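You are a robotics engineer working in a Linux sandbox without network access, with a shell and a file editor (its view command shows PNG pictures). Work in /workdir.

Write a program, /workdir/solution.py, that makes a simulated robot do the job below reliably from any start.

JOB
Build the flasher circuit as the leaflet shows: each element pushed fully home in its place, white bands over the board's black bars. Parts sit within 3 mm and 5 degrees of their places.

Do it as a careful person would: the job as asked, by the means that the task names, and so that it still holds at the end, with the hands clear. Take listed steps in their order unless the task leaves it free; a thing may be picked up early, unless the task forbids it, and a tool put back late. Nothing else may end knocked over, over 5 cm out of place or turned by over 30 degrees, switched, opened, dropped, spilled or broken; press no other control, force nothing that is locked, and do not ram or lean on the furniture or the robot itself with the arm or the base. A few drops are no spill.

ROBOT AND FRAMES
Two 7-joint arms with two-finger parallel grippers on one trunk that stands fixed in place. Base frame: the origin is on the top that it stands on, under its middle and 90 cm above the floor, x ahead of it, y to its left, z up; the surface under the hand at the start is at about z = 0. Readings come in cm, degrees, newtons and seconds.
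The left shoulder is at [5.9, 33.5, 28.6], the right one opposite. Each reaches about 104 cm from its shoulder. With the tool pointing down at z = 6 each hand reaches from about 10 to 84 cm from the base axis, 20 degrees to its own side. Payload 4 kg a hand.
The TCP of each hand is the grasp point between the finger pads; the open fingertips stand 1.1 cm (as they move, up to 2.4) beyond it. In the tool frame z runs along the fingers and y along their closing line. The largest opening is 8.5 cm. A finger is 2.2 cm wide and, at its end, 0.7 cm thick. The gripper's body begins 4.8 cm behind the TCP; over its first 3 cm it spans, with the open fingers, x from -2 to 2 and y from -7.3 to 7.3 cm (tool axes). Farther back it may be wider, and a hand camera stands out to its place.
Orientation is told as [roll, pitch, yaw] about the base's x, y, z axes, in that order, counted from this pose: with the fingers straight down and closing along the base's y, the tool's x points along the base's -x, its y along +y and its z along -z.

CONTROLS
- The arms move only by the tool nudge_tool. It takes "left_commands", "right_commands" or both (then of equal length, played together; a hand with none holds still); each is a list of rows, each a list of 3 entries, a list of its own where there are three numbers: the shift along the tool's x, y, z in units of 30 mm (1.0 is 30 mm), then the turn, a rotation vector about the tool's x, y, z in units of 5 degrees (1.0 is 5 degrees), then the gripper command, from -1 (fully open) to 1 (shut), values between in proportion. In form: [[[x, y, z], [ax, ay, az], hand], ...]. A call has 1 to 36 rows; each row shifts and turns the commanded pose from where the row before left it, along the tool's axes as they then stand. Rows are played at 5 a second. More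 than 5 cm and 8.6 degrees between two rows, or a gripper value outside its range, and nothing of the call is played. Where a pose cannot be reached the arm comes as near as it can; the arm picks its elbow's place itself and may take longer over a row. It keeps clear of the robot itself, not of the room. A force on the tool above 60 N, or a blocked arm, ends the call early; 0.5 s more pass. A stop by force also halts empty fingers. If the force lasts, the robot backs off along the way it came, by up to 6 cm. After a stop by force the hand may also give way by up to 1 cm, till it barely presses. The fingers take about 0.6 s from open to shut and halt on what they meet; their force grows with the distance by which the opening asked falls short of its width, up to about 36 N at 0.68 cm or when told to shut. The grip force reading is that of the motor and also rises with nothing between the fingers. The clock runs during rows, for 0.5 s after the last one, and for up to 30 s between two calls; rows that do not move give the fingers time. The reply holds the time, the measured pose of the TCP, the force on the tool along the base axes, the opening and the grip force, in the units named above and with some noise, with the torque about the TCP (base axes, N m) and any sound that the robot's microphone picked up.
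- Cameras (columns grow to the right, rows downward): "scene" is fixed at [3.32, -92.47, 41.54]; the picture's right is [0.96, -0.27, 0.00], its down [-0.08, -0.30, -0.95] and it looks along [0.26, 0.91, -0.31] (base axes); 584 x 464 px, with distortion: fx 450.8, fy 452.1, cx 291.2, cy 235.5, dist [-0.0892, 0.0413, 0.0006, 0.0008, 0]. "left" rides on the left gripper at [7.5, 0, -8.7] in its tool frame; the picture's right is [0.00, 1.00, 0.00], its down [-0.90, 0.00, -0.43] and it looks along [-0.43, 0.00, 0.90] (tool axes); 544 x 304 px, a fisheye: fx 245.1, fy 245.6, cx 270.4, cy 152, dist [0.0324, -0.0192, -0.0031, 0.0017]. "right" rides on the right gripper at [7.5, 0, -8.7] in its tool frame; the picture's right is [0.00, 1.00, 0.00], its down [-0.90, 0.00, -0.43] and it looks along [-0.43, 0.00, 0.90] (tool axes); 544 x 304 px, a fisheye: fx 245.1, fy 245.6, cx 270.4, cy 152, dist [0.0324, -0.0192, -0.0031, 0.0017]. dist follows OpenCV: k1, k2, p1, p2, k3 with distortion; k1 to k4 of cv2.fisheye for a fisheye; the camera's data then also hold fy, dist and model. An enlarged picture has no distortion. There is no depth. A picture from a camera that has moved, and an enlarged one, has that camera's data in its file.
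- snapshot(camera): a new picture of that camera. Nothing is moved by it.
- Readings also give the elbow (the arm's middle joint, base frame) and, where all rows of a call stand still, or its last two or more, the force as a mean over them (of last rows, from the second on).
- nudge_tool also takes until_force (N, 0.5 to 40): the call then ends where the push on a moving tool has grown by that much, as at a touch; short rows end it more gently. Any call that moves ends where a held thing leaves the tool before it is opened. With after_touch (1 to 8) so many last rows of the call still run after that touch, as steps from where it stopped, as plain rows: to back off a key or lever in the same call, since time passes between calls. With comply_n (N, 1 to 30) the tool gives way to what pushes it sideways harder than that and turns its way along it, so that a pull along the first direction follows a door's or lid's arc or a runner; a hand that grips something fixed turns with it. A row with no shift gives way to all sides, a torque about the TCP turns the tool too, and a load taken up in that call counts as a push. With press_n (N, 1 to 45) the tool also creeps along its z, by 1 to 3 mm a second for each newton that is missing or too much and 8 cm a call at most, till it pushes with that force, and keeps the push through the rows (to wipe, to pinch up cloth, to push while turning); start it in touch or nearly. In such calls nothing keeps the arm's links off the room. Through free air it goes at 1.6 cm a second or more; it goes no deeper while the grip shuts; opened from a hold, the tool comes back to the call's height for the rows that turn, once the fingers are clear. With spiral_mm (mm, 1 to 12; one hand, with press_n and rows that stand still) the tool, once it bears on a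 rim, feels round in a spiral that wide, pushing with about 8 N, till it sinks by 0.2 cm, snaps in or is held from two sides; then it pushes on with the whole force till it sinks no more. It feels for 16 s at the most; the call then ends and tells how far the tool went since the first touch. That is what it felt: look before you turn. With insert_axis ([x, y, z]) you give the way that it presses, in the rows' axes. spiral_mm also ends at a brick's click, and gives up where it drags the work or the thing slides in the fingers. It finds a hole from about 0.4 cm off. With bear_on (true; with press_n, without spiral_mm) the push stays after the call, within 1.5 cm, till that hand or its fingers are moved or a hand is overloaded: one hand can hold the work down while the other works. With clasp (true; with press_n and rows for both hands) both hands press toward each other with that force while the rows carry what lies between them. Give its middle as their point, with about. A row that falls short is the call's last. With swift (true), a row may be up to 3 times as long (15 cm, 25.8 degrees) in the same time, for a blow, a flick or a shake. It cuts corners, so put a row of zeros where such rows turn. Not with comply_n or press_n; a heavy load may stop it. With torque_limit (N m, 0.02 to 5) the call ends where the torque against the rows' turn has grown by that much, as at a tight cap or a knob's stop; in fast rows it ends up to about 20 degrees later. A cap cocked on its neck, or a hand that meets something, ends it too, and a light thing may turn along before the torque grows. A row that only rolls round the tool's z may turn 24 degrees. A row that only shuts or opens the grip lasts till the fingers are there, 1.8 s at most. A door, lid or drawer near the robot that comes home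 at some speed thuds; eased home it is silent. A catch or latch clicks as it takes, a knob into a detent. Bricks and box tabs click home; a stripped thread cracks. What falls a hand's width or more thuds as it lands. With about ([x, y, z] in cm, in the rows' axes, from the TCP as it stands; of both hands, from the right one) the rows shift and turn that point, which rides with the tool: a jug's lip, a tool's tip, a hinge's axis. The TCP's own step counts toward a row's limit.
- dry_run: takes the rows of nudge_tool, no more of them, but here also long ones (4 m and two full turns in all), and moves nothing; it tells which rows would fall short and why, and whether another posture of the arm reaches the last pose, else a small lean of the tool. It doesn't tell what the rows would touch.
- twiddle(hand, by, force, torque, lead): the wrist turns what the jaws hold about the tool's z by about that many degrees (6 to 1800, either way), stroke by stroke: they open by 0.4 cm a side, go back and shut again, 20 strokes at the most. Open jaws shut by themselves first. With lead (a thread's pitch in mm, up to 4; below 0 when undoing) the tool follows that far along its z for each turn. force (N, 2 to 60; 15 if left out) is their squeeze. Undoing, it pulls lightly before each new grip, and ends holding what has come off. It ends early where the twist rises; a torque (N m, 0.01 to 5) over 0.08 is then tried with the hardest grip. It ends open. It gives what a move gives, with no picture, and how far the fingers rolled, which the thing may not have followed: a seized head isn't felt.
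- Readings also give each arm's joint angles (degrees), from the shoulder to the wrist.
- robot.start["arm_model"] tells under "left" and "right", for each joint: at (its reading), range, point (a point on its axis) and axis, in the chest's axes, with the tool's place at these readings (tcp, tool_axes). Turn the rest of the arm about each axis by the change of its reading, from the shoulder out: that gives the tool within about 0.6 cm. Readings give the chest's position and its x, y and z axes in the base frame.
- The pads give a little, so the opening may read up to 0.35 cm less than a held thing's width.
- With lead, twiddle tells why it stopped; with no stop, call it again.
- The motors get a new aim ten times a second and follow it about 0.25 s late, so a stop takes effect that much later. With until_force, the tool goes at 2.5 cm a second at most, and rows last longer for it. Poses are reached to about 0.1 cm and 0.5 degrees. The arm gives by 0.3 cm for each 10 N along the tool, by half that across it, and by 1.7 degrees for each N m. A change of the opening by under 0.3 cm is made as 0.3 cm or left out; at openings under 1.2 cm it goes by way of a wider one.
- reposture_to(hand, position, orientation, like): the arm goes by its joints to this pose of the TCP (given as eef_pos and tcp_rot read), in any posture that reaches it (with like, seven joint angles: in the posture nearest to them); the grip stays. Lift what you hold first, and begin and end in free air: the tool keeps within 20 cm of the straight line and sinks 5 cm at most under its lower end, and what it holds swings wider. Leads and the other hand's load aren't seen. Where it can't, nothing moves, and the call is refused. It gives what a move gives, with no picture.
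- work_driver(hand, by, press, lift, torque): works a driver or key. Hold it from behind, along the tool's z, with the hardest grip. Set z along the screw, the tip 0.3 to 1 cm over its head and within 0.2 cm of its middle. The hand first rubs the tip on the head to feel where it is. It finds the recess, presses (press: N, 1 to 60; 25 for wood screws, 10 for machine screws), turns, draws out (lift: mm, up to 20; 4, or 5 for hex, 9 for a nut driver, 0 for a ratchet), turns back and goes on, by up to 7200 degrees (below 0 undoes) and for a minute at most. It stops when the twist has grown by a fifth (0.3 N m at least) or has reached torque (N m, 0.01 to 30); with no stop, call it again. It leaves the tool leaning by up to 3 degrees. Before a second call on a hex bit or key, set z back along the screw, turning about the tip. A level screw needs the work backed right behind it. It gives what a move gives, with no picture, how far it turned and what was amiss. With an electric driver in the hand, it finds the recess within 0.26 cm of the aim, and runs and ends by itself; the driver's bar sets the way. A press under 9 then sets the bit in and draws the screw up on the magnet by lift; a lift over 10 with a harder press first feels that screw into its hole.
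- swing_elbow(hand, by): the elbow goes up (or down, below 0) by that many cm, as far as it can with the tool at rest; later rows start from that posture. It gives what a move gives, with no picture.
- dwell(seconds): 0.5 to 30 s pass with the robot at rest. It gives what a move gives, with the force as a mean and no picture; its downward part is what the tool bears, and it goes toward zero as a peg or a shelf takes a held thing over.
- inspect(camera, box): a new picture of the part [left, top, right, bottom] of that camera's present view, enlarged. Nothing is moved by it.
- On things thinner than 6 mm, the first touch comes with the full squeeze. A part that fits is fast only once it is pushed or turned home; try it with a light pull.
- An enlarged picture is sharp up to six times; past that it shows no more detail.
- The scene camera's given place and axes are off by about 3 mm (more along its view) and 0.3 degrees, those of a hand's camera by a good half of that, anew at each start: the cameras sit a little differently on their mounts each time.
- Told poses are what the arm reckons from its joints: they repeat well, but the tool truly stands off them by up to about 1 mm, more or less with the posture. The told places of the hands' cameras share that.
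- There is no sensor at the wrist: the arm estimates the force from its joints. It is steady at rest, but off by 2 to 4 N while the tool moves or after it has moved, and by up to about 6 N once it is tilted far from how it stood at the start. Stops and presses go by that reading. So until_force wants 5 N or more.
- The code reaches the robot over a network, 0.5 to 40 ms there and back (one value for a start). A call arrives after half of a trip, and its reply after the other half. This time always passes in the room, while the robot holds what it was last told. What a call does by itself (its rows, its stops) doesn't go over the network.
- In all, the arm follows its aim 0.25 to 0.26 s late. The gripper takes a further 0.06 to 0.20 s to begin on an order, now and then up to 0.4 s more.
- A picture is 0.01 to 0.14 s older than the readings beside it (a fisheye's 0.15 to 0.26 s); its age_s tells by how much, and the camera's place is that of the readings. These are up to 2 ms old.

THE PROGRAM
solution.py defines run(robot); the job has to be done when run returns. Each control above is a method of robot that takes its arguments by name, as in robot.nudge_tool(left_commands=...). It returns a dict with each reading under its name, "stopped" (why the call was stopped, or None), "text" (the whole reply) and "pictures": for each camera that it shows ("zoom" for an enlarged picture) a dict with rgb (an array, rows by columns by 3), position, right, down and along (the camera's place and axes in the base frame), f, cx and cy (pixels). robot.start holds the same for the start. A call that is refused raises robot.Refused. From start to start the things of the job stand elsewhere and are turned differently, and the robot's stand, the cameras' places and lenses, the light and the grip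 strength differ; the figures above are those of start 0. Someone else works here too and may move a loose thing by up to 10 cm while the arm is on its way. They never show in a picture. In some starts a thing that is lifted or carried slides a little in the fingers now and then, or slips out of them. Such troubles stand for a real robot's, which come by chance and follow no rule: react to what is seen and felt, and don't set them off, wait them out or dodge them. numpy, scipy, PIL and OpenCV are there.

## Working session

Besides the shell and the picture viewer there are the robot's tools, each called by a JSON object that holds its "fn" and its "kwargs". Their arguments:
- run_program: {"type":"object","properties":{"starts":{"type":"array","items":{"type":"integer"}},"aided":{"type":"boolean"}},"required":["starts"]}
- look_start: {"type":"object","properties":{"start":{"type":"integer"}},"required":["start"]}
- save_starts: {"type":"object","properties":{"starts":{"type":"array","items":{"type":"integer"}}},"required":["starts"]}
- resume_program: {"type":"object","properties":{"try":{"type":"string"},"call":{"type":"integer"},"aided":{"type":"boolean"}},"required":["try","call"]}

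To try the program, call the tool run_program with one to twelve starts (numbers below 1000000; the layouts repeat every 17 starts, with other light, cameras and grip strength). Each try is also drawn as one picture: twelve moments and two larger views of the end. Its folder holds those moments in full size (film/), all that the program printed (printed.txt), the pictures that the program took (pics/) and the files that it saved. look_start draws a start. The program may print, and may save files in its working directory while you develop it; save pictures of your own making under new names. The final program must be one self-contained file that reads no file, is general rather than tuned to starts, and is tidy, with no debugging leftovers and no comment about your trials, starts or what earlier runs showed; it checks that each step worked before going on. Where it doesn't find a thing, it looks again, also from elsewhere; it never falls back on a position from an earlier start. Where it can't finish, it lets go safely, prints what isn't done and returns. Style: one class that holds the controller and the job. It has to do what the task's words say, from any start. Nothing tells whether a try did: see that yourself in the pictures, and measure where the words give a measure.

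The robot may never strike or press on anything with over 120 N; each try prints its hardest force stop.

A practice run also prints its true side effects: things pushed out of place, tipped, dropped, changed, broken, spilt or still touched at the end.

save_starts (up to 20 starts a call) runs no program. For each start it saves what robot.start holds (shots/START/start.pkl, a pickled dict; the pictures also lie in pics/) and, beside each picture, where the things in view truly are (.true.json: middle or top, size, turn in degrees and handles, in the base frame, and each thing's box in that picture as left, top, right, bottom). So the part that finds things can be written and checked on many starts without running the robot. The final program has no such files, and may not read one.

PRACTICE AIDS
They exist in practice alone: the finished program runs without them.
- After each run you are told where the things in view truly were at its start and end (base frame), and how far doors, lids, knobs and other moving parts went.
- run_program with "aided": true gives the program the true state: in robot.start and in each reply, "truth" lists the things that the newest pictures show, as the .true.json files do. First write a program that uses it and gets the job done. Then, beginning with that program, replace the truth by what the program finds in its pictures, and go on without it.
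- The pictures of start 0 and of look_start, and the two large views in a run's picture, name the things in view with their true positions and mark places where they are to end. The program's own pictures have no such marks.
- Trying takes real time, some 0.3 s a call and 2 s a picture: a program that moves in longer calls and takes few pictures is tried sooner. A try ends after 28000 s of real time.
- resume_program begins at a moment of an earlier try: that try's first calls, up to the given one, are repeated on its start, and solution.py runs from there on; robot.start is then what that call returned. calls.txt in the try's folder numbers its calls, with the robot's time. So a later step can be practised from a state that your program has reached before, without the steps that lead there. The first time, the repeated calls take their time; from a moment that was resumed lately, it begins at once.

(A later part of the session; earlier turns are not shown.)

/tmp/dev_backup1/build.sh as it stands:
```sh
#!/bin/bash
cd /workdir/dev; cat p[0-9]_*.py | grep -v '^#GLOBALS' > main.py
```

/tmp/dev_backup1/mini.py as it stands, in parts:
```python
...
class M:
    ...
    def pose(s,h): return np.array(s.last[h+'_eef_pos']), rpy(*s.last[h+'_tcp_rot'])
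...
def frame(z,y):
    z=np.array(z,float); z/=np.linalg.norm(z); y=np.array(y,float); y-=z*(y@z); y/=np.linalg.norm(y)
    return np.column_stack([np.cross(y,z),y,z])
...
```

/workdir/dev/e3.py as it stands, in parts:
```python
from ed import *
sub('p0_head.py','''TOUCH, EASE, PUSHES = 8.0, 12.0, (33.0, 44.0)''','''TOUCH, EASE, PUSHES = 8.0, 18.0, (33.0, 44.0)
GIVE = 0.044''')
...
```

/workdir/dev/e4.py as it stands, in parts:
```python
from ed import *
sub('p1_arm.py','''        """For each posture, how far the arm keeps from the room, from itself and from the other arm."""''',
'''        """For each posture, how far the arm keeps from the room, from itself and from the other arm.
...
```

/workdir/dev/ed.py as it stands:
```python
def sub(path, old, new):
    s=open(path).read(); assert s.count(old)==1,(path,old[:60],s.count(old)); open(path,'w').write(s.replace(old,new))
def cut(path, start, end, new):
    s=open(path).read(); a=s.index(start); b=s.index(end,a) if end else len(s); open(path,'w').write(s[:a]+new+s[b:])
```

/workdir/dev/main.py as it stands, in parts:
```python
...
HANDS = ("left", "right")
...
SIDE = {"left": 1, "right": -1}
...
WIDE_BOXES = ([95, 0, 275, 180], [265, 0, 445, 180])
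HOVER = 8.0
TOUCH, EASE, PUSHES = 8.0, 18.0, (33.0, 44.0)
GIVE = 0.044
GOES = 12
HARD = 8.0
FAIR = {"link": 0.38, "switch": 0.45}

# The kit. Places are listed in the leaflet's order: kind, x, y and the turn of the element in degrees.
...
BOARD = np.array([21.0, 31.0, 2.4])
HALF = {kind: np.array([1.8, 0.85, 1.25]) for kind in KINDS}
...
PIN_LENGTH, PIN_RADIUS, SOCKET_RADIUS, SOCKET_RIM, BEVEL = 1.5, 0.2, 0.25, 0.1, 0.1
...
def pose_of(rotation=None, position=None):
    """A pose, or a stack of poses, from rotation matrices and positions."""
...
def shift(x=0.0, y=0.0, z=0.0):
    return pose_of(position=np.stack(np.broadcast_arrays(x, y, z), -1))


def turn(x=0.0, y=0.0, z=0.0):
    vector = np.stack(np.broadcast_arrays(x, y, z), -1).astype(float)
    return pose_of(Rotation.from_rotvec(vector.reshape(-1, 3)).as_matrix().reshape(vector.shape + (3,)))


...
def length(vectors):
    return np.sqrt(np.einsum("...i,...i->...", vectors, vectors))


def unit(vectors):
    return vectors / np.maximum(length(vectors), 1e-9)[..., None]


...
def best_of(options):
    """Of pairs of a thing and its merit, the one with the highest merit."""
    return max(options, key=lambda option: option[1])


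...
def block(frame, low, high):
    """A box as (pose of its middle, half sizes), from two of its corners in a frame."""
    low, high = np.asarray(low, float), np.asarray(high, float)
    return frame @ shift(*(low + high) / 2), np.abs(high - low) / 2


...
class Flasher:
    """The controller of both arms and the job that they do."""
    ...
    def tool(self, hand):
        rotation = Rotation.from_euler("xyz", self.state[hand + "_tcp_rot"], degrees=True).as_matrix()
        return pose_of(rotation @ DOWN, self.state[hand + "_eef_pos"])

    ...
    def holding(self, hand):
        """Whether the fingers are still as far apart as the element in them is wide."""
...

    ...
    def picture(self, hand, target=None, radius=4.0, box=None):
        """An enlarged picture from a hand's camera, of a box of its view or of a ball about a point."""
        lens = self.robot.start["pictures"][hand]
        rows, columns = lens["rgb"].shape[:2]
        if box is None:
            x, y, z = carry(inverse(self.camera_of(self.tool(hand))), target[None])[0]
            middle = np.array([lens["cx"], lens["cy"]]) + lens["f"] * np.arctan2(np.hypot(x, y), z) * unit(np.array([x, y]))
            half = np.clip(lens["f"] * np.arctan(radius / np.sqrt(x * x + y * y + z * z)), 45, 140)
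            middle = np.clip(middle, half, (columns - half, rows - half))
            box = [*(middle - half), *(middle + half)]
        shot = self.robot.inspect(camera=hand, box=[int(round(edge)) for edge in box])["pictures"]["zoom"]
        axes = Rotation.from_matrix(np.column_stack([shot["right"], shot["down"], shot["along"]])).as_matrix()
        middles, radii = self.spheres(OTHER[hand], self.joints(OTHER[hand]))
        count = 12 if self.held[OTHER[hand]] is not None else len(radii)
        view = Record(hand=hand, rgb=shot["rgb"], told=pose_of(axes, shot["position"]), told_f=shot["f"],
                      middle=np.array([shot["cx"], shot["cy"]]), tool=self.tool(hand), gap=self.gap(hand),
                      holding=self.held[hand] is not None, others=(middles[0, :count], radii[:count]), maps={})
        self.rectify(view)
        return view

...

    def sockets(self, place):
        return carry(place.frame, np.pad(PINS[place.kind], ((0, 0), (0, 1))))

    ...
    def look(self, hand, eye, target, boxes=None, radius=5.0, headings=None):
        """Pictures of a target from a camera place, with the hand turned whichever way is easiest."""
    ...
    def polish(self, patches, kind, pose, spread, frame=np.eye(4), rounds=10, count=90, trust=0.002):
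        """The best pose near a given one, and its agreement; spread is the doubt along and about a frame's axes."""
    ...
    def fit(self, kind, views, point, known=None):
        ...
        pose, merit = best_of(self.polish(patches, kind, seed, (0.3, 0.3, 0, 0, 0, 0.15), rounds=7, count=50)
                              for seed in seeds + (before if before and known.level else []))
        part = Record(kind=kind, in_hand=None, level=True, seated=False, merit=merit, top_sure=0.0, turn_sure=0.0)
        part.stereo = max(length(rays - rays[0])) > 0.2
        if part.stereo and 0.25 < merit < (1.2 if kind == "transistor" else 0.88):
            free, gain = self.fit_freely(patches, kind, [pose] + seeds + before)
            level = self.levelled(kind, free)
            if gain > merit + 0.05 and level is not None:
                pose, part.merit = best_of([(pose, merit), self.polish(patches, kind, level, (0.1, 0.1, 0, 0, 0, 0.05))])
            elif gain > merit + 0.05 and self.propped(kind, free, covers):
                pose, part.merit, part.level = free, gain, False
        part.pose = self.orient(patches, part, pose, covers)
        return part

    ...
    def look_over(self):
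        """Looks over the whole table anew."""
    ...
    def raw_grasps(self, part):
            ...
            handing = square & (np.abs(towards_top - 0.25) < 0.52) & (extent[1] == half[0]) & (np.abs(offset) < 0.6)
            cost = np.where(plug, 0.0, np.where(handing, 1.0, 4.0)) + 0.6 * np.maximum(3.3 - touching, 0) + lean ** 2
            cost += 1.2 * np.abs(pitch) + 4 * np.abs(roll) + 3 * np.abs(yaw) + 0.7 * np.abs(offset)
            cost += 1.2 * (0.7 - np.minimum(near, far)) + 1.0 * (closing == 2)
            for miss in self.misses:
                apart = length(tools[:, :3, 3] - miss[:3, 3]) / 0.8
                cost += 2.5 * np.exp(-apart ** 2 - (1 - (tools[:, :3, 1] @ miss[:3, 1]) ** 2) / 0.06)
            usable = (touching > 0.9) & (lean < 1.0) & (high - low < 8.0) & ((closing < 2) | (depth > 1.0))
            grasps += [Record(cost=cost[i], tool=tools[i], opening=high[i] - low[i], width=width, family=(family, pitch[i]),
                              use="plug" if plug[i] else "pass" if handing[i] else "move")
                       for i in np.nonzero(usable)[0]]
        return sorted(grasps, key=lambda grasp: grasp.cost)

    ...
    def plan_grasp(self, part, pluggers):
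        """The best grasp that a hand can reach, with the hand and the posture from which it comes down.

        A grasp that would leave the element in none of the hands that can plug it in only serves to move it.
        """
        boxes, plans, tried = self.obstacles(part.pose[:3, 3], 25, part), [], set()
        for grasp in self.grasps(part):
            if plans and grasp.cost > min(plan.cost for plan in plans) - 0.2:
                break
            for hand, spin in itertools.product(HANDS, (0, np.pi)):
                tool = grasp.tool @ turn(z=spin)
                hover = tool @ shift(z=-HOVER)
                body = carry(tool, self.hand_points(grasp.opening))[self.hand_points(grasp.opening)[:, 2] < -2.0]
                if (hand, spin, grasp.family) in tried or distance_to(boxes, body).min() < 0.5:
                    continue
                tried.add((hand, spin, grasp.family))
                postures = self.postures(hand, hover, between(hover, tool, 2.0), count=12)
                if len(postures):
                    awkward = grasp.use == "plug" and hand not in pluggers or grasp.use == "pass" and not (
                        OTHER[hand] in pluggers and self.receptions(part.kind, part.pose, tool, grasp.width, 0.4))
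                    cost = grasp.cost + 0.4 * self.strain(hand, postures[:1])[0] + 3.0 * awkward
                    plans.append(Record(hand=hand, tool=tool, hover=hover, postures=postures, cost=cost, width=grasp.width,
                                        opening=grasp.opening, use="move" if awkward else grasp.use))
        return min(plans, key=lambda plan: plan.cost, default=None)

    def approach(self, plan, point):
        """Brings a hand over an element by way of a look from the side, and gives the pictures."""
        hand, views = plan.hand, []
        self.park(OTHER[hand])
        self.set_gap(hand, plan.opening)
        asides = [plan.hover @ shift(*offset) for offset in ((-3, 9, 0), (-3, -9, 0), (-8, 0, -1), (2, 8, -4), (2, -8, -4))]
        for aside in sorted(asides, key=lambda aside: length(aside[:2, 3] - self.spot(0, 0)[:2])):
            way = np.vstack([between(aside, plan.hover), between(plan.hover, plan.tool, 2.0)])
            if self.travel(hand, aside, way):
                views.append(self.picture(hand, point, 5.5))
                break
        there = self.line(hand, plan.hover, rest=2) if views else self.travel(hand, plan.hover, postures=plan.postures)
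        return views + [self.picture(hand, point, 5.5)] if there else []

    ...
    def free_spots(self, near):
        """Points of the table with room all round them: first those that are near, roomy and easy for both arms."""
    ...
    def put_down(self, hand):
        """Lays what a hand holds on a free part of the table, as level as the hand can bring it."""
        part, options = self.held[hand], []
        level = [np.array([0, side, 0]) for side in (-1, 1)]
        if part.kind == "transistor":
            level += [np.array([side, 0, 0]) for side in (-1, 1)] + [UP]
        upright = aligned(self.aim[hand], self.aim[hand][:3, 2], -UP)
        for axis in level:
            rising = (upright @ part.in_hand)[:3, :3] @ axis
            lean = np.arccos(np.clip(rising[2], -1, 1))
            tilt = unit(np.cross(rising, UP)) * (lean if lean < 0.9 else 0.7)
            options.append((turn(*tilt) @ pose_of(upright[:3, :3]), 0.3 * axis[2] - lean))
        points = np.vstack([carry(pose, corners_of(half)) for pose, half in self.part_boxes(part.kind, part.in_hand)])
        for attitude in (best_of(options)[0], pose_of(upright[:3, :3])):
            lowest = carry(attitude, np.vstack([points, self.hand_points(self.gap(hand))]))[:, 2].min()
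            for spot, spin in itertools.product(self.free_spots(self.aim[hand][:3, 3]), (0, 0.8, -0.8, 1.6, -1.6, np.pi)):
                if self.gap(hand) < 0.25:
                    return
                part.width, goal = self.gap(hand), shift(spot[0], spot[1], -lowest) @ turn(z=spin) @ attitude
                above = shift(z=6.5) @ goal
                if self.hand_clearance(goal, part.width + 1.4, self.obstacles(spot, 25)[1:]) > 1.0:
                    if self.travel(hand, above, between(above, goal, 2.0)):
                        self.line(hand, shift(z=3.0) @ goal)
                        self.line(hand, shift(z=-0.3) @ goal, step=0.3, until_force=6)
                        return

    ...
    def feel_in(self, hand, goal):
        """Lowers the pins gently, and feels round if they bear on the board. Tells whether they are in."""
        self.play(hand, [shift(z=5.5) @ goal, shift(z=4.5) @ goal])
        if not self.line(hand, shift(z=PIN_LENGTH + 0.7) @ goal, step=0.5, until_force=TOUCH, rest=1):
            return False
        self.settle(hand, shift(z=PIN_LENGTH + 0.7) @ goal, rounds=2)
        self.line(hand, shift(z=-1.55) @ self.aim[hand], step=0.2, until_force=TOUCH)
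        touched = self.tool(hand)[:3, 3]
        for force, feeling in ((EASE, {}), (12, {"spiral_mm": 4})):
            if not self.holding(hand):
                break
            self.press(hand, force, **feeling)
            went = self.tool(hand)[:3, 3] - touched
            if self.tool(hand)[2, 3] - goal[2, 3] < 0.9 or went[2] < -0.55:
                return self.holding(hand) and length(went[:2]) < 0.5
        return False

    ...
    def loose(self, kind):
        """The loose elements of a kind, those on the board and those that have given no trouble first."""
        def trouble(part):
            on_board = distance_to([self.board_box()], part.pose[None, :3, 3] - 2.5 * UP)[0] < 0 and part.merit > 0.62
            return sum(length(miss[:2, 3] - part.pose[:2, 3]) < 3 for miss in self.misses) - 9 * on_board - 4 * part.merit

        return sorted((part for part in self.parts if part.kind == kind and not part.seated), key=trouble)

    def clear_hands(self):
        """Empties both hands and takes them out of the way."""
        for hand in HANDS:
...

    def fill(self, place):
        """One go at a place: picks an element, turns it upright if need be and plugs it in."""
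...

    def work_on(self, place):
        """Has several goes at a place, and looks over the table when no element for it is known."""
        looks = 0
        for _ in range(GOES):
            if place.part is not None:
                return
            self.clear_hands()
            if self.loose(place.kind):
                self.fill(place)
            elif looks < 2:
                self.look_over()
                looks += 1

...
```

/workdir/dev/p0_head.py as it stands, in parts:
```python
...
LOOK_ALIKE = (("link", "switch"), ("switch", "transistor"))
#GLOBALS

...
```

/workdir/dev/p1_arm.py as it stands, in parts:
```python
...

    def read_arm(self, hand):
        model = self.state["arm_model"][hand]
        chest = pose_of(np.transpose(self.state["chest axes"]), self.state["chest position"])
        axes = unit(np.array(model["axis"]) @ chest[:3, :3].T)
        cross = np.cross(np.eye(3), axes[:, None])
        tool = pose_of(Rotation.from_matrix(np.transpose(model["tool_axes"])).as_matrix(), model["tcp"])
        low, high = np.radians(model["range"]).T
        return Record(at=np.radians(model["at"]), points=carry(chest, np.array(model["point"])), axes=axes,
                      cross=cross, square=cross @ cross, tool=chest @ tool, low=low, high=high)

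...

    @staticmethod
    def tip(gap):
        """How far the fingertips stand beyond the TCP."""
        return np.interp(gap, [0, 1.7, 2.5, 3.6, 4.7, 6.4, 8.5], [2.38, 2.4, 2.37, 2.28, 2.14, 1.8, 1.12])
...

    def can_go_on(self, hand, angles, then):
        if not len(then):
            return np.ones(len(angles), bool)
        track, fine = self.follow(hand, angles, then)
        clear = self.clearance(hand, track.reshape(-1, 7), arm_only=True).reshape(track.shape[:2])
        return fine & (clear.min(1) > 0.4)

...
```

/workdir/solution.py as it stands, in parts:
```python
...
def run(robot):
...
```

```bash
cd /workdir/dev; cat p5_scene.py; awk 'length>120 {print FILENAME": "FNR": "length}' p[0-9]_*.py; python3 -m pyflakes main.py; python3 -m pycodestyle --max-line-length=120 main.py 2>&1 | head -30
```

```text
    # ---- what stands on the table ----

    def from_above(self, views, points, read):
        """The mean of what the views show at points of the room, and whether any of them sees each."""
        total, count = np.zeros((2,) + points.shape[:-1], np.float32)
        for view in views:
            small, shown = self.labelled(view), self.in_sight(view, points)
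            total[shown] += sample(np.float32(read(small)), self.project(small, points[shown]))
            count += shown
        return total / np.maximum(count, 1), count > 0

    def find_fixtures(self, views):
        """Finds the racks, the other kit's tray, the leaflets and the walls."""
        step, floor = 0.5, self.board @ shift(z=-BOARD[2])
        xs, ys = np.arange(-30, 30, step), np.arange(-56, 62, step)
        grid = carry(floor, np.stack(np.meshgrid(xs, ys, [0.0], indexing="ij"), -1)[:, :, 0])
        wood, _ = self.from_above(views, grid + 1.5 * UP, lambda small: small.labels == NAMES.index("wood"))
        table, _ = self.from_above(views, grid, lambda small: small.labels == NAMES.index("table"))
        bright, seen = self.from_above(views, grid, lambda small: small.tones[..., 2])

        self.slabs, fixtures = [], []
        for kind in ("tray", "rack", "rack"):
            half, options = HALF[kind], []
            for spin in np.radians(np.arange(-40, 41, 5)):
                window = np.mgrid[-18:18.1:step, -18:18.1:step].transpose(1, 2, 0) @ turn(z=spin)[:2, :2]
                beyond = (np.abs(window) - half[:2]).max(-1)
                inner, outer = np.abs(beyond + 1) < 1, np.abs(beyond - 1) < 1
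                match = cv2.filter2D(wood, -1, inner / inner.sum() - outer / outer.sum(), borderType=cv2.BORDER_CONSTANT)
                row, column = np.unravel_index(match.argmax(), match.shape)
                options.append((match.max(), floor @ shift(xs[row], ys[column], half[2]) @ turn(z=spin)))
            merit, pose = max(options, key=lambda option: option[0])
            if merit > 0.5:
                patches = self.patches(views, kind, pose[:3, 3], [self.board_box()], detail=10.0, most=8)
                pose = self.polish(patches, kind, pose, (0.3, 0.3, 0, 0, 0, 0.03), count=50)[0]
                wood[distance_to([(pose, half)], grid) < 1] = 0
                self.slabs.append((pose, half))
                if kind == "tray":
                    fixtures += [block(pose, (-13.2, -6.6, 0), (13.2, 4.4, 5.2)), block(pose, (-14, -60, 0), (14, -1.5, 14))]

        rise = np.clip(np.roll(bright, -1, 0) - np.roll(bright, 1, 0), -0.1, 0.25) * seen * np.roll(seen, -1, 0)
        row = np.where(xs > BOARD[0] / 2 + 2, rise[:, np.abs(ys) < BOARD[1] / 2].mean(1), -1).argmax()
        edge = np.pad((rise[row - 1:row + 2].max(0) - 0.12) * seen[row], int(LEAFLET[1] / step))
        for _ in range(2):
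            match = ndimage.uniform_filter1d(edge, int(LEAFLET[1] / step), mode="constant")
            middle = ys[0] - LEAFLET[1] + step * match.argmax()
            if match.max() > 0.01:
                frame = floor @ shift(xs[row] - step / 2, middle) @ turn(y=LEAFLET_LEAN)
                fixtures.append(block(frame, (0, -LEAFLET[1] / 2 - 0.7, 0), (12, LEAFLET[1] / 2 + 0.7, LEAFLET[2])))
                edge[np.abs(np.arange(len(edge)) - match.argmax()) * step < LEAFLET[1] / 2 + 3] = -0.1
        self.fixtures = self.slabs + fixtures + [block(floor, (xs[row] + LEAFLET[0], -199, 0), (199, 199, 199))]

        bare = (np.median(table[np.abs(xs) < 15], 0) > 0.6) | (ys < 42)
        self.wall = max(46.0, grid[len(xs) // 2, np.argmin(np.r_[bare[:-1], False]), 1] - 1.0)

    def bodies(self):
        return [(part.pose, HALF[part.kind]) for part in self.parts]

    def supports(self):
        """The boxes on top of which an element may lie."""
        return self.slabs + [self.board_box()] + [(part.pose, HALF[part.kind]) for part in self.parts if part.seated]

    def tall_things(self):
        return [box for box in self.room() if box[0][2, 3] + box[1][2] > 3]

    def blobs(self, view):
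        """Where a view shows patches of an element's colour and about its size: kinds and middles."""
        small, found = self.labelled(view), []
        for kind in KINDS:
            mask = (small.labels == NAMES.index(kind)).astype(np.uint8)
            for part in self.parts:
                if part.seated and part.kind == kind:
                    self.blot(small, mask, carry(part.pose, corners_of(HALF[kind] + 0.15)))
            density = small.f / length(view.eye - self.ground(small, small.middle, 1.5))
            brush = np.ones((max(2, int(0.4 * density)),) * 2, np.uint8)
            mask = cv2.morphologyEx(cv2.morphologyEx(mask, cv2.MORPH_CLOSE, brush), cv2.MORPH_OPEN, brush)
            for contour in cv2.findContours(mask, cv2.RETR_EXTERNAL, cv2.CHAIN_APPROX_SIMPLE)[0]:
                outline = self.ground(small, cv2.convexHull(contour)[:, 0].astype(float), 1.7)[:, :2].astype(np.float32)
                area = cv2.contourArea(outline) / HALF[kind].prod() ** (2 / 3)
                if 1.4 < area < 16:
                    point = np.r_[cv2.minAreaRect(outline)[0], 1.7]
                    sight = point + np.outer(np.arange(0, 6, 0.25), (view.eye - point) / (view.eye[2] - point[2]))
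                    clear = distance_to(self.supports(), sight - 1.6 * UP) > 0
                    point = sight[len(clear) - np.argmin(np.r_[clear[::-1], False]) if clear[-1] else 0]
                    if point[0] > 0 and not hidden_by(self.tall_things(), view.eye, point[None])[0]:
                        found.append(Record(kind=kind, point=point, eye=view.eye))
        return found

    def identify(self, kind, views, point, known=None):
        """The element that the views show near a point, of a given kind or of one that is easily taken for it."""
        found, seated = [], [(part.pose, HALF[part.kind]) for part in self.parts if part.seated]
        for name in [kind] + [rival for family in LOOK_ALIKE if kind in family for rival in family if rival != kind]:
            wanted = any(place.kind == name and place.part is None for place in self.places)
            part = self.fit(name, views, point, known) if wanted and all(merit < 0.88 for _, merit in found) else None
            if part is not None and distance_to(seated, carry(part.pose, corners_of(HALF[name] - 0.5))).min() > 0:
                found.append((part, part.merit + 0.03 * (name == kind)))
        part = best_of(found)[0] if found else None
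        return part if part is not None and part.merit > 0.48 else None

    def recognise(self, views, near=None, within=99.0):
        """Renews the list of loose elements, for all of the table or within a distance of a point."""
        def concerned(point):
            return near is None or length((point - near)[:2]) < within

        def renewed(part):
            point = part.pose[None, :3, 3]
            return not part.seated and concerned(point[0]) and any(self.in_sight(view, point, 30)[0] for view in views)

        self.parts = [part for part in self.parts if not renewed(part)]
        blobs = [blob for view in views for blob in self.blobs(view) if concerned(blob.point)]
        points, kinds = np.reshape([blob.point for blob in blobs], (-1, 3)), np.array([blob.kind for blob in blobs])
        together = (length(points[:, None] - points) < 1.7) & (kinds[:, None] == kinds)
        open_ones = (distance_to(self.bodies(), points) > 0.4) & (distance_to(self.tall_things(), points) > 0.3)
        found = []
        while open_ones.any():
            group = together[((together & open_ones).sum(1) * open_ones).argmax()] & open_ones
            open_ones &= ~group
            part = self.identify(str(kinds[group][0]), views, np.median(points[group], 0))
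            if part is not None and distance_to(self.tall_things(), part.pose[None, :3, 3])[0] > 0.6:
                found.append(part)
                if part.merit > 0.7:
                    open_ones &= distance_to([(part.pose, HALF[part.kind])], points) > 0.5
        for part in sorted(found, key=lambda part: -part.merit):
            point = part.pose[:3, 3]
            if self.missing(part.kind):
                credible = part.merit > 0.62 or all(length(point - phantom) > 2.5 for phantom in self.phantoms)
            else:
                credible = part.merit > 0.7 and any(other.kind == part.kind and not other.seated for other in self.parts)
            if credible and distance_to(self.bodies(), point[None])[0] > 0.4:
                self.parts.append(part)

    def missing(self, kind):
        """Whether fewer elements of a kind are known than the circuit has."""
        known = self.parts + [part for part in self.held.values() if part is not None]
        return sum(part.kind == kind for part in known) < sum(place.kind == kind for place in self.places)

    # ---- looking round ----

    def spot(self, ahead, left, height=0.0):
        """A point told by the board's axes and its height over the table."""
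        return carry(self.board, np.array([[ahead, left, height - BOARD[2]]]))[0]

    def heading(self):
        return np.arctan2(self.board[1, 0], self.board[0, 0])

    def scan(self, hand, height=42.0):
        """Pictures of all of the table on a hand's side."""
        views, side = [], SIDE[hand]
        for ahead, aside in ((-14, 4), (-10, 28), (14, 28), (14, 4)):
            eye = self.spot(ahead, side * aside, height)
            eye[1] = min(eye[1], self.wall - 11)
            for reach in (-12, 10):
                target = self.spot(ahead + reach, side * aside + 4 * (side * aside > 10))
                views += self.look(hand, eye, target, WIDE_BOXES, headings=self.heading() + np.array([0, np.pi]))
        self.park(hand)
        return views

    def read_bars(self, views):
        """Turns the frame of each banded element's place so that its x points to the black bar."""
        bar = np.array(list(itertools.product((BAR - 0.1, BAR + 0.1), (-0.6, -0.4, 0.4, 0.6), (0,))))
        for place in self.places:
            points = carry(self.board @ place.frame, np.vstack([bar, -bar]))
            seen = [sample(self.grey(view), self.project(view, points)).reshape(2, -1).mean(1)
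                    for view in views if self.in_sight(view, points).all()]
            if place.kind in BANDED and np.median([np.log(ahead / behind) for ahead, behind in seen] or [0]) > 0:
                place.frame = place.frame @ turn(z=np.pi)

    def survey(self):
        """Finds the board, calibrates the cameras on it, and finds everything on the table."""
        for hand in HANDS[::-1]:
            self.park(OTHER[hand])
            views = [self.find_board(hand)]
            if views[0] is not None:
                break
        else:
            return False
        for hand in HANDS[::-1]:
            self.park(OTHER[hand])
            for quarter, (ahead, aside) in enumerate(((-2, 3), (0, 2), (2, 3))):
                views += self.look(hand, self.spot(ahead, SIDE[hand] * aside, 22), self.spot(0, SIDE[hand] * 3, BOARD[2]),
                                   radius=9, headings=[self.heading() + np.pi - quarter * np.pi / 2])
            views += self.scan(hand)
        self.calibrate(views)
        self.balance(views)
        self.read_bars(views)
        self.find_fixtures(views)
        self.recognise(views)
        return True

    def look_round(self, point, height, radius, count=3):
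        """Pictures of a point from several sides, by the hand that is nearer to it or else by the other."""
        views = []
        for hand in sorted(HANDS, key=lambda hand: -SIDE[hand] * point[1]):
            self.park(OTHER[hand])
            for angle in self.random.uniform(0, 2 * np.pi) + np.arange(5) * 2.4:
                eye = np.r_[point[:2], 0] + height * np.array([0.3 * np.cos(angle), 0.3 * np.sin(angle), 1])
                eye[:2] = np.clip(eye[:2], (13, -99), (99, self.wall - 8))
                views += self.look(hand, eye, point, radius=radius)
                if len(views) == count:
                    return views
        return views

    def search(self, point, within=14.0):
        """Looks round a point and renews what is known to lie there."""
        point = np.r_[point[:2], 1.0]
        self.recognise(self.look_round(point, 19.0 + within, within + 2), point, within)

    def look_over(self):
        """Looks over the whole table anew."""
        views, height = [], self.random.uniform(36, 44)
        for hand in HANDS:
            self.park(OTHER[hand])
            views += self.scan(hand, height)
        if len(views) > 20:
            self.find_fixtures(views)
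        self.recognise(views)
p2_board.py: 10: 124
p4_fit.py: 213: 121
p5_scene.py: 29: 121
p5_scene.py: 39: 125
p5_scene.py: 128: 121
p5_scene.py: 180: 122
p6_grasp.py: 47: 124
p6_grasp.py: 88: 123
p6_grasp.py: 97: 124
p6_grasp.py: 234: 122
p7_job.py: 195: 122
python3.13: No module named pycodestyle
python3.13: No module named pyflakes
```

```bash
cd /workdir/dev; cp main.py main_019.py; grep -l Traceback ../runs/01[3-9]_*/log.txt; grep -h REFUSED ../runs/01[3-9]_*/log.txt | cut -c1-110 | sed 's/# [0-9]* //' | sort | uniq -c | sort -rn | head
cat > /tmp/edit1.py <<'EOF'
import sys; sys.path.insert(0, '/workdir/dev')
from ed import *
sub('p2_board.py', '''            middle = np.array([lens["cx"], lens["cy"]]) + lens["f"] * np.arctan2(np.hypot(x, y), z) * unit(np.array([x, y]))
''', '''            aside = np.arctan2(np.hypot(x, y), z) * unit(np.array([x, y]))
            middle = np.array([lens["cx"], lens["cy"]]) + lens["f"] * aside
''')
sub('p4_fit.py', '''                pose, part.merit = best_of([(pose, merit), self.polish(patches, kind, level, (0.1, 0.1, 0, 0, 0, 0.05))])
''', '''                refit = self.polish(patches, kind, level, (0.1, 0.1, 0, 0, 0, 0.05))
                pose, part.merit = best_of([(pose, merit), refit])
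''')
sub('p5_scene.py', '''                match = cv2.filter2D(wood, -1, inner / inner.sum() - outer / outer.sum(), borderType=cv2.BORDER_CONSTANT)
''', '''                kernel = inner / inner.sum() - outer / outer.sum()
                match = cv2.filter2D(wood, -1, kernel, borderType=cv2.BORDER_CONSTANT)
''')
sub('p5_scene.py', '''            merit, pose = max(options, key=lambda option: option[0])
''', '''            pose, merit = best_of(options)
''')
sub('p5_scene.py', '''options.append((match.max(), floor @ shift(xs[row], ys[column], half[2]) @ turn(z=spin)))''',
 '''options.append((floor @ shift(xs[row], ys[column], half[2]) @ turn(z=spin), match.max()))''')
sub('p5_scene.py', '''                    fixtures += [block(pose, (-13.2, -6.6, 0), (13.2, 4.4, 5.2)), block(pose, (-14, -60, 0), (14, -1.5, 14))]
''', '''                    fixtures += [block(pose, (-13.2, -6.6, 0), (13.2, 4.4, 5.2)),
                                 block(pose, (-14, -60, 0), (14, -1.5, 14))]
''')
sub('p5_scene.py', '''                credible = part.merit > 0.7 and any(other.kind == part.kind and not other.seated for other in self.parts)
''', '''                credible = part.merit > 0.7 and bool(self.loose(part.kind))
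''')
sub('p5_scene.py', '''                views += self.look(hand, self.spot(ahead, SIDE[hand] * aside, 22), self.spot(0, SIDE[hand] * 3, BOARD[2]),
                                   radius=9, headings=[self.heading() + np.pi - quarter * np.pi / 2])
''', '''                eye, target = self.spot(ahead, SIDE[hand] * aside, 22), self.spot(0, SIDE[hand] * 3, BOARD[2])
                heading = self.heading() + np.pi - quarter * np.pi / 2
                views += self.look(hand, eye, target, radius=9, headings=[heading])
''')
sub('p6_grasp.py', '''            grasps += [Record(cost=cost[i], tool=tools[i], opening=high[i] - low[i], width=width, family=(family, pitch[i]),
                              use="plug" if plug[i] else "pass" if handing[i] else "move")
''', '''            grasps += [Record(cost=cost[i], tool=tools[i], opening=high[i] - low[i], width=width,
                              family=(family, pitch[i]), use="plug" if plug[i] else "pass" if handing[i] else "move")
''')
sub('p6_grasp.py', '''                    plans.append(Record(hand=hand, tool=tool, hover=hover, postures=postures, cost=cost, width=grasp.width,
                                        opening=grasp.opening, use="move" if awkward else grasp.use))
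''', '''                    plans.append(Record(hand=hand, tool=tool, hover=hover, postures=postures, cost=cost,
                                        width=grasp.width, opening=grasp.opening, use="move" if awkward else grasp.use))
''')
sub('p6_grasp.py', '''        asides = [plan.hover @ shift(*offset) for offset in ((-3, 9, 0), (-3, -9, 0), (-8, 0, -1), (2, 8, -4), (2, -8, -4))]
''', '''        asides = plan.hover @ pose_of(position=[(-3, 9, 0), (-3, -9, 0), (-8, 0, -1), (2, 8, -4), (2, -8, -4)])
''')
sub('p6_grasp.py', '''            for spot, spin in itertools.product(self.free_spots(self.aim[hand][:3, 3]), (0, 0.8, -0.8, 1.6, -1.6, np.pi)):
''', '''            spots = self.free_spots(self.aim[hand][:3, 3])
            for spot, spin in itertools.product(spots, (0, 0.8, -0.8, 1.6, -1.6, np.pi)):
''')
sub('p7_job.py', '''            return sum(length(miss[:2, 3] - part.pose[:2, 3]) < 3 for miss in self.misses) - 9 * on_board - 4 * part.merit
''', '''            misses = sum(length(miss[:2, 3] - part.pose[:2, 3]) < 3 for miss in self.misses)
            return misses - 9 * on_board - 4 * part.merit
''')
sub('p7_job.py', '''        touched = self.tool(hand)[:3, 3]
        for force''', '''        pins = self.held[hand].in_hand @ shift(z=-HALF[self.held[hand].kind][2] - PIN_LENGTH)
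        touched = (self.tool(hand) @ pins)[:3, 3]
        for force''')
sub('p7_job.py', '''            went = self.tool(hand)[:3, 3] - touched
''', '''            went = (self.tool(hand) @ pins)[:3, 3] - touched
''')
cut('p7_job.py', '    def work_on(self, place):', None, '''    def attempt(self, step, *arguments):
        """Carries out a step, and gives it up if the robot refuses one of its calls."""
        try:
            return step(*arguments)
        except self.robot.Refused as refusal:
            print("The robot refused a call:", refusal)
            self.aim = {hand: self.tool(hand) for hand in HANDS}
            return None

    def work_on(self, place):
        """Has several goes at a place, and looks over the table when no element for it is known."""
        looks = 0
        for _ in range(GOES):
            if place.part is not None:
                return
            self.clear_hands()
            if self.loose(place.kind):
                self.fill(place)
            elif looks < 2:
                self.look_over()
                looks += 1

    def build(self):
        """Does the job, leaves the hands empty and clear, and prints what is left undone."""
        if not any(self.attempt(self.survey) for _ in range(2)):
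            print("Not done: the board was not found, so nothing was built.")
            return
        for _ in range(ROUNDS):
            for place in self.places:
                self.attempt(self.work_on, place)
            self.attempt(self.clear_hands)
            self.attempt(self.check_board)
            if all(place.part is not None for place in self.places):
                break
        self.attempt(self.clear_hands)
        for place in self.places:
            if place.part is None:
                print("Not done: the %s at (%.1f, %.1f) on the board." % (place.kind, *place.frame[:2, 3]))
        for hand in HANDS:
            if self.holding(hand):
                print("The %s hand found no safe place to put down the %s." % (hand, self.held[hand].kind))
''')
sub('p0_head.py', '''HOVER = 8.0
TOUCH, EASE, PUSHES = 8.0, 18.0, (33.0, 44.0)
GIVE = 0.044
GOES = 12
HARD = 8.0
FAIR = {"link": 0.38, "switch": 0.45}
''', '''HOVER = 8.0  # how far from an element a hand begins to come straight at it
TOUCH, EASE, PUSHES = 8.0, 18.0, (33.0, 44.0)  # newtons: to feel, to ease pins in and to push them home
GIVE = 0.044  # cm by which the arm gives for each newton
ROUNDS, GOES = 3, 12  # rounds over all places, and goes at one place in each
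HARD = 8.0  # the cost of a grasp from which it is better to slide the element out first
FAIR = {"link": 0.38, "switch": 0.45}  # a fair agreement for elements that stand out little from the board
''')
EOF
python3 /tmp/edit1.py; ./build.sh; awk 'length>120 {print FILENAME": "FNR": "length}' main.py
cat > /tmp/unused.py <<'EOF'
import ast, re, sys
src=open(sys.argv[1]).read(); tree=ast.parse(src)
names=[n.id for n in ast.walk(tree) if isinstance(n, ast.Name) and isinstance(n.ctx, ast.Load)]+[n.attr for n in ast.walk(tree) if isinstance(n, ast.Attribute) and isinstance(n.ctx, ast.Load)]
for n in ast.walk(tree):
    if isinstance(n, ast.FunctionDef):
        if n.name not in names: print('unused def', n.name)
        loads={m.id for m in ast.walk(n) if isinstance(m, ast.Name) and isinstance(m.ctx, ast.Load)}
        stores={m.id for m in ast.walk(n) if isinstance(m, ast.Name) and isinstance(m.ctx, ast.Store)}|{a.arg for a in n.args.args}
        for s in stores-loads-{'_'}: print('unused local', n.name, s)
        if not ast.get_docstring(n) and n.end_lineno-n.lineno>3: print('no doc', n.name, n.end_lineno-n.lineno)
for n in tree.body:
    if isinstance(n, ast.Assign):
        for m in ast.walk(n.targets[0]):
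            if isinstance(m, ast.Name) and m.id not in names: print('unused const', m.id)
    if isinstance(n,(ast.Import,ast.ImportFrom)):
        for a in n.names:
            if (a.asname or a.name) not in names: print('unused import', a.name)
attrs={n.attr for n in ast.walk(tree) if isinstance(n, ast.Attribute) and isinstance(n.ctx, ast.Store)}|{k.arg for n in ast.walk(tree) if isinstance(n, ast.Call) and getattr(n.func,'id','')=='Record' for k in n.keywords}
print('attrs never read', [a for a in attrs if a not in names])
EOF
python3 /tmp/unused.py main.py; grep -n '#' main.py
```

```text
../runs/014_start34/log.txt
../runs/014_start37/log.txt
../runs/014_start39/log.txt
../runs/014_start40/log.txt
../runs/014_start42/log.txt
../runs/014_start46/log.txt
../runs/014_start47/log.txt
../runs/014_start48/log.txt
../runs/016_start38/log.txt
../runs/016_start51/log.txt
../runs/016_start52/log.txt
      6   reposture_to REFUSED it found no way there; nothing moved
      1   nudge_tool REFUSED the rows must be a list of 1 to 36 entries
unused def __init__
no doc __init__ 22
no doc read_arm 8
no doc can_go_on 5
unused local sockets self
unused def build
no doc misfit 7
attrs never read []
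27:HOVER = 8.0  # how far from an element a hand begins to come straight at it
28:TOUCH, EASE, PUSHES = 8.0, 18.0, (33.0, 44.0)  # newtons: to feel, to ease pins in and to push them home
29:GIVE = 0.044  # cm by which the arm gives for each newton
30:ROUNDS, GOES = 3, 12  # rounds over all places, and goes at one place in each
31:HARD = 8.0  # the cost of a grasp from which it is better to slide the element out first
32:FAIR = {"link": 0.38, "switch": 0.45}  # a fair agreement for elements that stand out little from the board
34:# The kit. Places are listed in the leaflet's order: kind, x, y and the turn of the element in degrees.
62:# Colours beside the board's white, as logarithms: red over green, blue over green, brightness.
206:    # ---- readings and kinematics ----
280:    # ---- the robot's shape and the room ----
392:    # ---- moving ----
568:    # ---- pictures ----
654:    # ---- the board ----
786:    # ---- colours ----
879:    # ---- fitting boxes to pictures ----
1115:    # ---- what stands on the table ----
1252:    # ---- looking round ----
1334:    # ---- picking up ----
1530:    # ---- putting down ----
1599:    # ---- sliding out of corners ----
1657:    # ---- passing from hand to hand ----
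1729:    # ---- plugging in ----
1917:    # ---- the job ----
```

```bash
cd /workdir/runs; for f in $(grep -l Traceback 01[3-9]_*/log.txt); do echo $f $(grep -v '^ *$' $f | tail -1 | cut -c1-120); done; grep -l "rows must be a list" 01[3-9]_*/log.txt
```

```text
014_start34/log.txt RuntimeError: time limit
014_start37/log.txt RuntimeError: time limit
014_start39/log.txt RuntimeError: time limit
014_start40/log.txt RuntimeError: time limit
014_start42/log.txt RuntimeError: time limit
014_start46/log.txt RuntimeError: time limit
014_start47/log.txt RuntimeError: time limit
014_start48/log.txt Refused: the rows must be a list of 1 to 36 entries
016_start38/log.txt RuntimeError: time limit
016_start51/log.txt RuntimeError: time limit
016_start52/log.txt RuntimeError: time limit
014_start48/log.txt
```

```bash
cd /workdir/dev; cat > /tmp/edit2.py <<'EOF'
import sys; sys.path.insert(0, '/workdir/dev')
from ed import *
sub('p2_board.py', '''    def sockets(self, place):
''', '''    @staticmethod
    def sockets(place):
''')
sub('p1_arm.py', '''    def read_arm(self, hand):
''', '''    def read_arm(self, hand):
        """An arm's joints and tool in the base frame, as the robot tells them at the start."""
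''')
sub('p1_arm.py', '''    def can_go_on(self, hand, angles, then):
''', '''    def can_go_on(self, hand, angles, then):
        """From which postures rows along some poses can be played with the arm clear."""
''')
EOF
python3 /tmp/edit2.py
cat > final.sh <<'EOF'
#!/bin/bash
cd /workdir/dev; ./build.sh; (cat main.py; printf '\n\ndef run(robot):\n    Flasher(robot).build()\n') > ../solution.py; python3 -m py_compile ../solution.py; rm -rf ../__pycache__
EOF
chmod +x final.sh; ./final.sh; python3 /tmp/unused.py ../solution.py; sed -n 1,80p ../solution.py; tail -70 ../solution.py; grep -n -i "open(\|pickle\|truth\|trial\|debug" ../solution.py
```

```text
unused def run
unused def __init__
no doc __init__ 22
no doc misfit 7
attrs never read []
"""Builds the flasher circuit on its plug-in board.

Lengths are in cm and angles in radians unless a name says otherwise. A pose is a 4 x 4 matrix in the base
frame. An element's own frame sits in the middle of its body: x along it, y across it, z from its pins to its
top. The board's frame sits in the middle of its top: x away from the reader, y to the reader's left.
"""
import bisect
import itertools
import warnings
from types import SimpleNamespace as Record

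import cv2
import numpy as np
from scipy import ndimage
from scipy.optimize import least_squares
from scipy.spatial.transform import Rotation

HANDS = ("left", "right")
OTHER = {"left": "right", "right": "left"}
SIDE = {"left": 1, "right": -1}
DOWN = np.diag([-1.0, 1.0, -1.0])
UP = np.array([0.0, 0.0, 1.0])
CUBE_TURNS = Rotation.create_group("O").as_matrix().round()
CAMERA_AT = np.array([7.5, 0.0, -8.7])
CAMERA_LEAN = np.radians(25.5)
WIDE_BOXES = ([95, 0, 275, 180], [265, 0, 445, 180])
HOVER = 8.0  # how far from an element a hand begins to come straight at it
TOUCH, EASE, PUSHES = 8.0, 18.0, (33.0, 44.0)  # newtons: to feel, to ease pins in and to push them home
GIVE = 0.044  # cm by which the arm gives for each newton
ROUNDS, GOES = 3, 12  # rounds over all places, and goes at one place in each
HARD = 8.0  # the cost of a grasp from which it is better to slide the element out first
FAIR = {"link": 0.38, "switch": 0.45}  # a fair agreement for elements that stand out little from the board

# The kit. Places are listed in the leaflet's order: kind, x, y and the turn of the element in degrees.
PLACES = [
    ("transistor", -5.0, 8.0, 0), ("transistor", -5.0, -12.2, 0),
    ("capacitor", -0.8, 2.9, 90), ("capacitor", -0.8, -9.1, 90),
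    ("yellow resistor", 2.0, 7.05, 0), ("yellow resistor", 2.0, -13.15, 0),
    ("blue resistor", 6.4, -0.9, 0), ("blue resistor", 6.4, -5.3, 0),
    ("green lamp", 6.4, -13.15, 0), ("red lamp", 6.4, 7.05, 0),
    ("link", -4.2, -0.9, 0), ("link", -4.2, -5.3, 0), ("link", -8.8, 10.8, 90),
    ("switch", 6.4, 13.2, 0), ("diode", 2.0, 13.2, 0), ("fuse", -2.4, 13.2, 0),
]
KINDS = list(dict.fromkeys(place[0] for place in PLACES))
BANDED = ("capacitor", "green lamp", "red lamp", "diode")
KEYED = BANDED + ("transistor",)
SLABS = ("rack", "tray")
JUNCTIONS = [(9.18, 7.05), (9.18, -0.9), (9.18, -5.3), (-0.8, 7.05), (-0.8, -0.9), (-0.8, -5.3),
             (-0.8, -13.15), (-8.8, 7.05)]
BOARD = np.array([21.0, 31.0, 2.4])
HALF = {kind: np.array([1.8, 0.85, 1.25]) for kind in KINDS}
HALF.update({"transistor": np.array([1.8, 1.8, 1.25]), "link": np.array([1.8, 0.85, 0.95])})
PINS = {kind: np.array([[0.95, 0.0], [-0.95, 0.0]]) for kind in KINDS}
PINS["transistor"] = np.array([[0.95, -0.95], [-0.95, -0.95], [0.0, 0.95]])
PIN_LENGTH, PIN_RADIUS, SOCKET_RADIUS, SOCKET_RIM, BEVEL = 1.5, 0.2, 0.25, 0.1, 0.1
BAND, BAR, RING = 0.55, 1.65, 1.22
SYMBOL = [((0, 0.42), (0, 1.65)), ((-0.65, 0.42), (0.65, 0.42)), ((0.3, 0.42), (0.95, -0.7)),
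          ((-0.3, 0.42), (-0.95, -0.7)), ((0.95, -0.7), (1.55, -0.7)), ((-0.95, -0.7), (-1.55, -0.7))]
HALF.update({"rack": np.array([12.5, 4.8, 1.0]), "tray": np.array([14.0, 6.6, 0.35])})
LEAFLET, LEAFLET_LEAN = (19.5, 42.0, 32.0), np.radians(30)

# Colours beside the board's white, as logarithms: red over green, blue over green, brightness.
COLOURS = {
    "table": (0.09, -0.14, -0.41), "wood": (0.28, -0.44, -0.55), "link": (0.01, -0.02, 0.0),
    "switch": (-0.01, 0.04, -0.5), "transistor": (0.02, 0.02, -1.5), "capacitor": (-1.0, 0.0, -0.8),
    "yellow resistor": (0.2, -1.25, -0.55), "blue resistor": (-0.5, 0.58, -0.78), "fuse": (0.35, 0.64, -0.72),
    "green lamp": (-0.75, -0.62, -0.95), "red lamp": (1.15, -0.05, -0.98), "diode": (0.67, -0.9, -0.78),
}
NAMES = list(COLOURS)
LOOK_ALIKE = (("link", "switch"), ("switch", "transistor"))

def pose_of(rotation=None, position=None):
    """A pose, or a stack of poses, from rotation matrices and positions."""
    rotation = np.eye(3) if rotation is None else np.asarray(rotation, float)
    position = np.zeros(3) if position is None else np.asarray(position, float)
    pose = np.zeros(np.broadcast_shapes(rotation.shape[:-2], position.shape[:-1]) + (4, 4))
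    pose[..., :3, :3], pose[..., :3, 3], pose[..., 3, 3] = rotation, position, 1.0
    return pose


        """Empties both hands and takes them out of the way."""
        for hand in HANDS:
            self.get_rid(hand)
        for hand in HANDS:
            self.park(hand)

    def fill(self, place):
        """One go at a place: picks an element, turns it upright if need be and plugs it in."""
        part = self.loose(place.kind)[0]
        plan = self.pick(part, self.pluggers(place))
        if plan is None:
            return
        hand = OTHER[plan.hand] if plan.use == "pass" else plan.hand
        if plan.use == "move" or plan.use == "pass" and not self.hand_over(plan.hand):
            self.misses.append(plan.tool)
            self.park(OTHER[plan.hand])
        elif self.plug_in(hand, place):
            self.secure(place, [self.picture(hand, part.pose[:3, 3], 4.5)])
        elif self.holding(hand):
            self.park(hand)
            self.follow_board(OTHER[hand])
            self.park(OTHER[hand])
            self.get_rid(hand)
            self.search(self.seats(place)[0][:3, 3], 8.0)

    def attempt(self, step, *arguments):
        """Carries out a step, and gives it up if the robot refuses one of its calls."""
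        try:
            return step(*arguments)
        except self.robot.Refused as refusal:
            print("The robot refused a call:", refusal)
            self.aim = {hand: self.tool(hand) for hand in HANDS}
            return None

    def work_on(self, place):
        """Has several goes at a place, and looks over the table when no element for it is known."""
        looks = 0
        for _ in range(GOES):
            if place.part is not None:
                return
            self.clear_hands()
            if self.loose(place.kind):
                self.fill(place)
            elif looks < 2:
                self.look_over()
                looks += 1

    def build(self):
        """Does the job, leaves the hands empty and clear, and prints what is left undone."""
        if not any(self.attempt(self.survey) for _ in range(2)):
            print("Not done: the board was not found, so nothing was built.")
            return
        for _ in range(ROUNDS):
            for place in self.places:
                self.attempt(self.work_on, place)
            self.attempt(self.clear_hands)
            self.attempt(self.check_board)
            if all(place.part is not None for place in self.places):
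                break
        self.attempt(self.clear_hands)
        for place in self.places:
            if place.part is None:
                print("Not done: the %s at (%.1f, %.1f) on the board." % (place.kind, *place.frame[:2, 3]))
        for hand in HANDS:
            if self.holding(hand):
                print("The %s hand found no safe place to put down the %s." % (hand, self.held[hand].kind))


def run(robot):
    Flasher(robot).build()
```

```bash
cd /workdir/dev; sed -i 's/^#GLOBALS$//' p0_head.py; sed -i "s/def run(robot):\\\\n/def run(robot):\\\\n    \"\"\"Builds the circuit with the given robot.\"\"\"\\\\n/" final.sh; ./final.sh; sed -n 68,76p ../solution.py; tail -6 ../solution.py; wc ../solution.py; cp ../solution.py final_020.py
```

```text
}
NAMES = list(COLOURS)
LOOK_ALIKE = (("link", "switch"), ("switch", "transistor"))


def pose_of(rotation=None, position=None):
    """A pose, or a stack of poses, from rotation matrices and positions."""
    rotation = np.eye(3) if rotation is None else np.asarray(rotation, float)
    position = np.zeros(3) if position is None else np.asarray(position, float)
                print("The %s hand found no safe place to put down the %s." % (hand, self.held[hand].kind))


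def run(robot):
    """Builds the circuit with the given robot."""
    Flasher(robot).build()
  2003  13449 114633 ../solution.py
```

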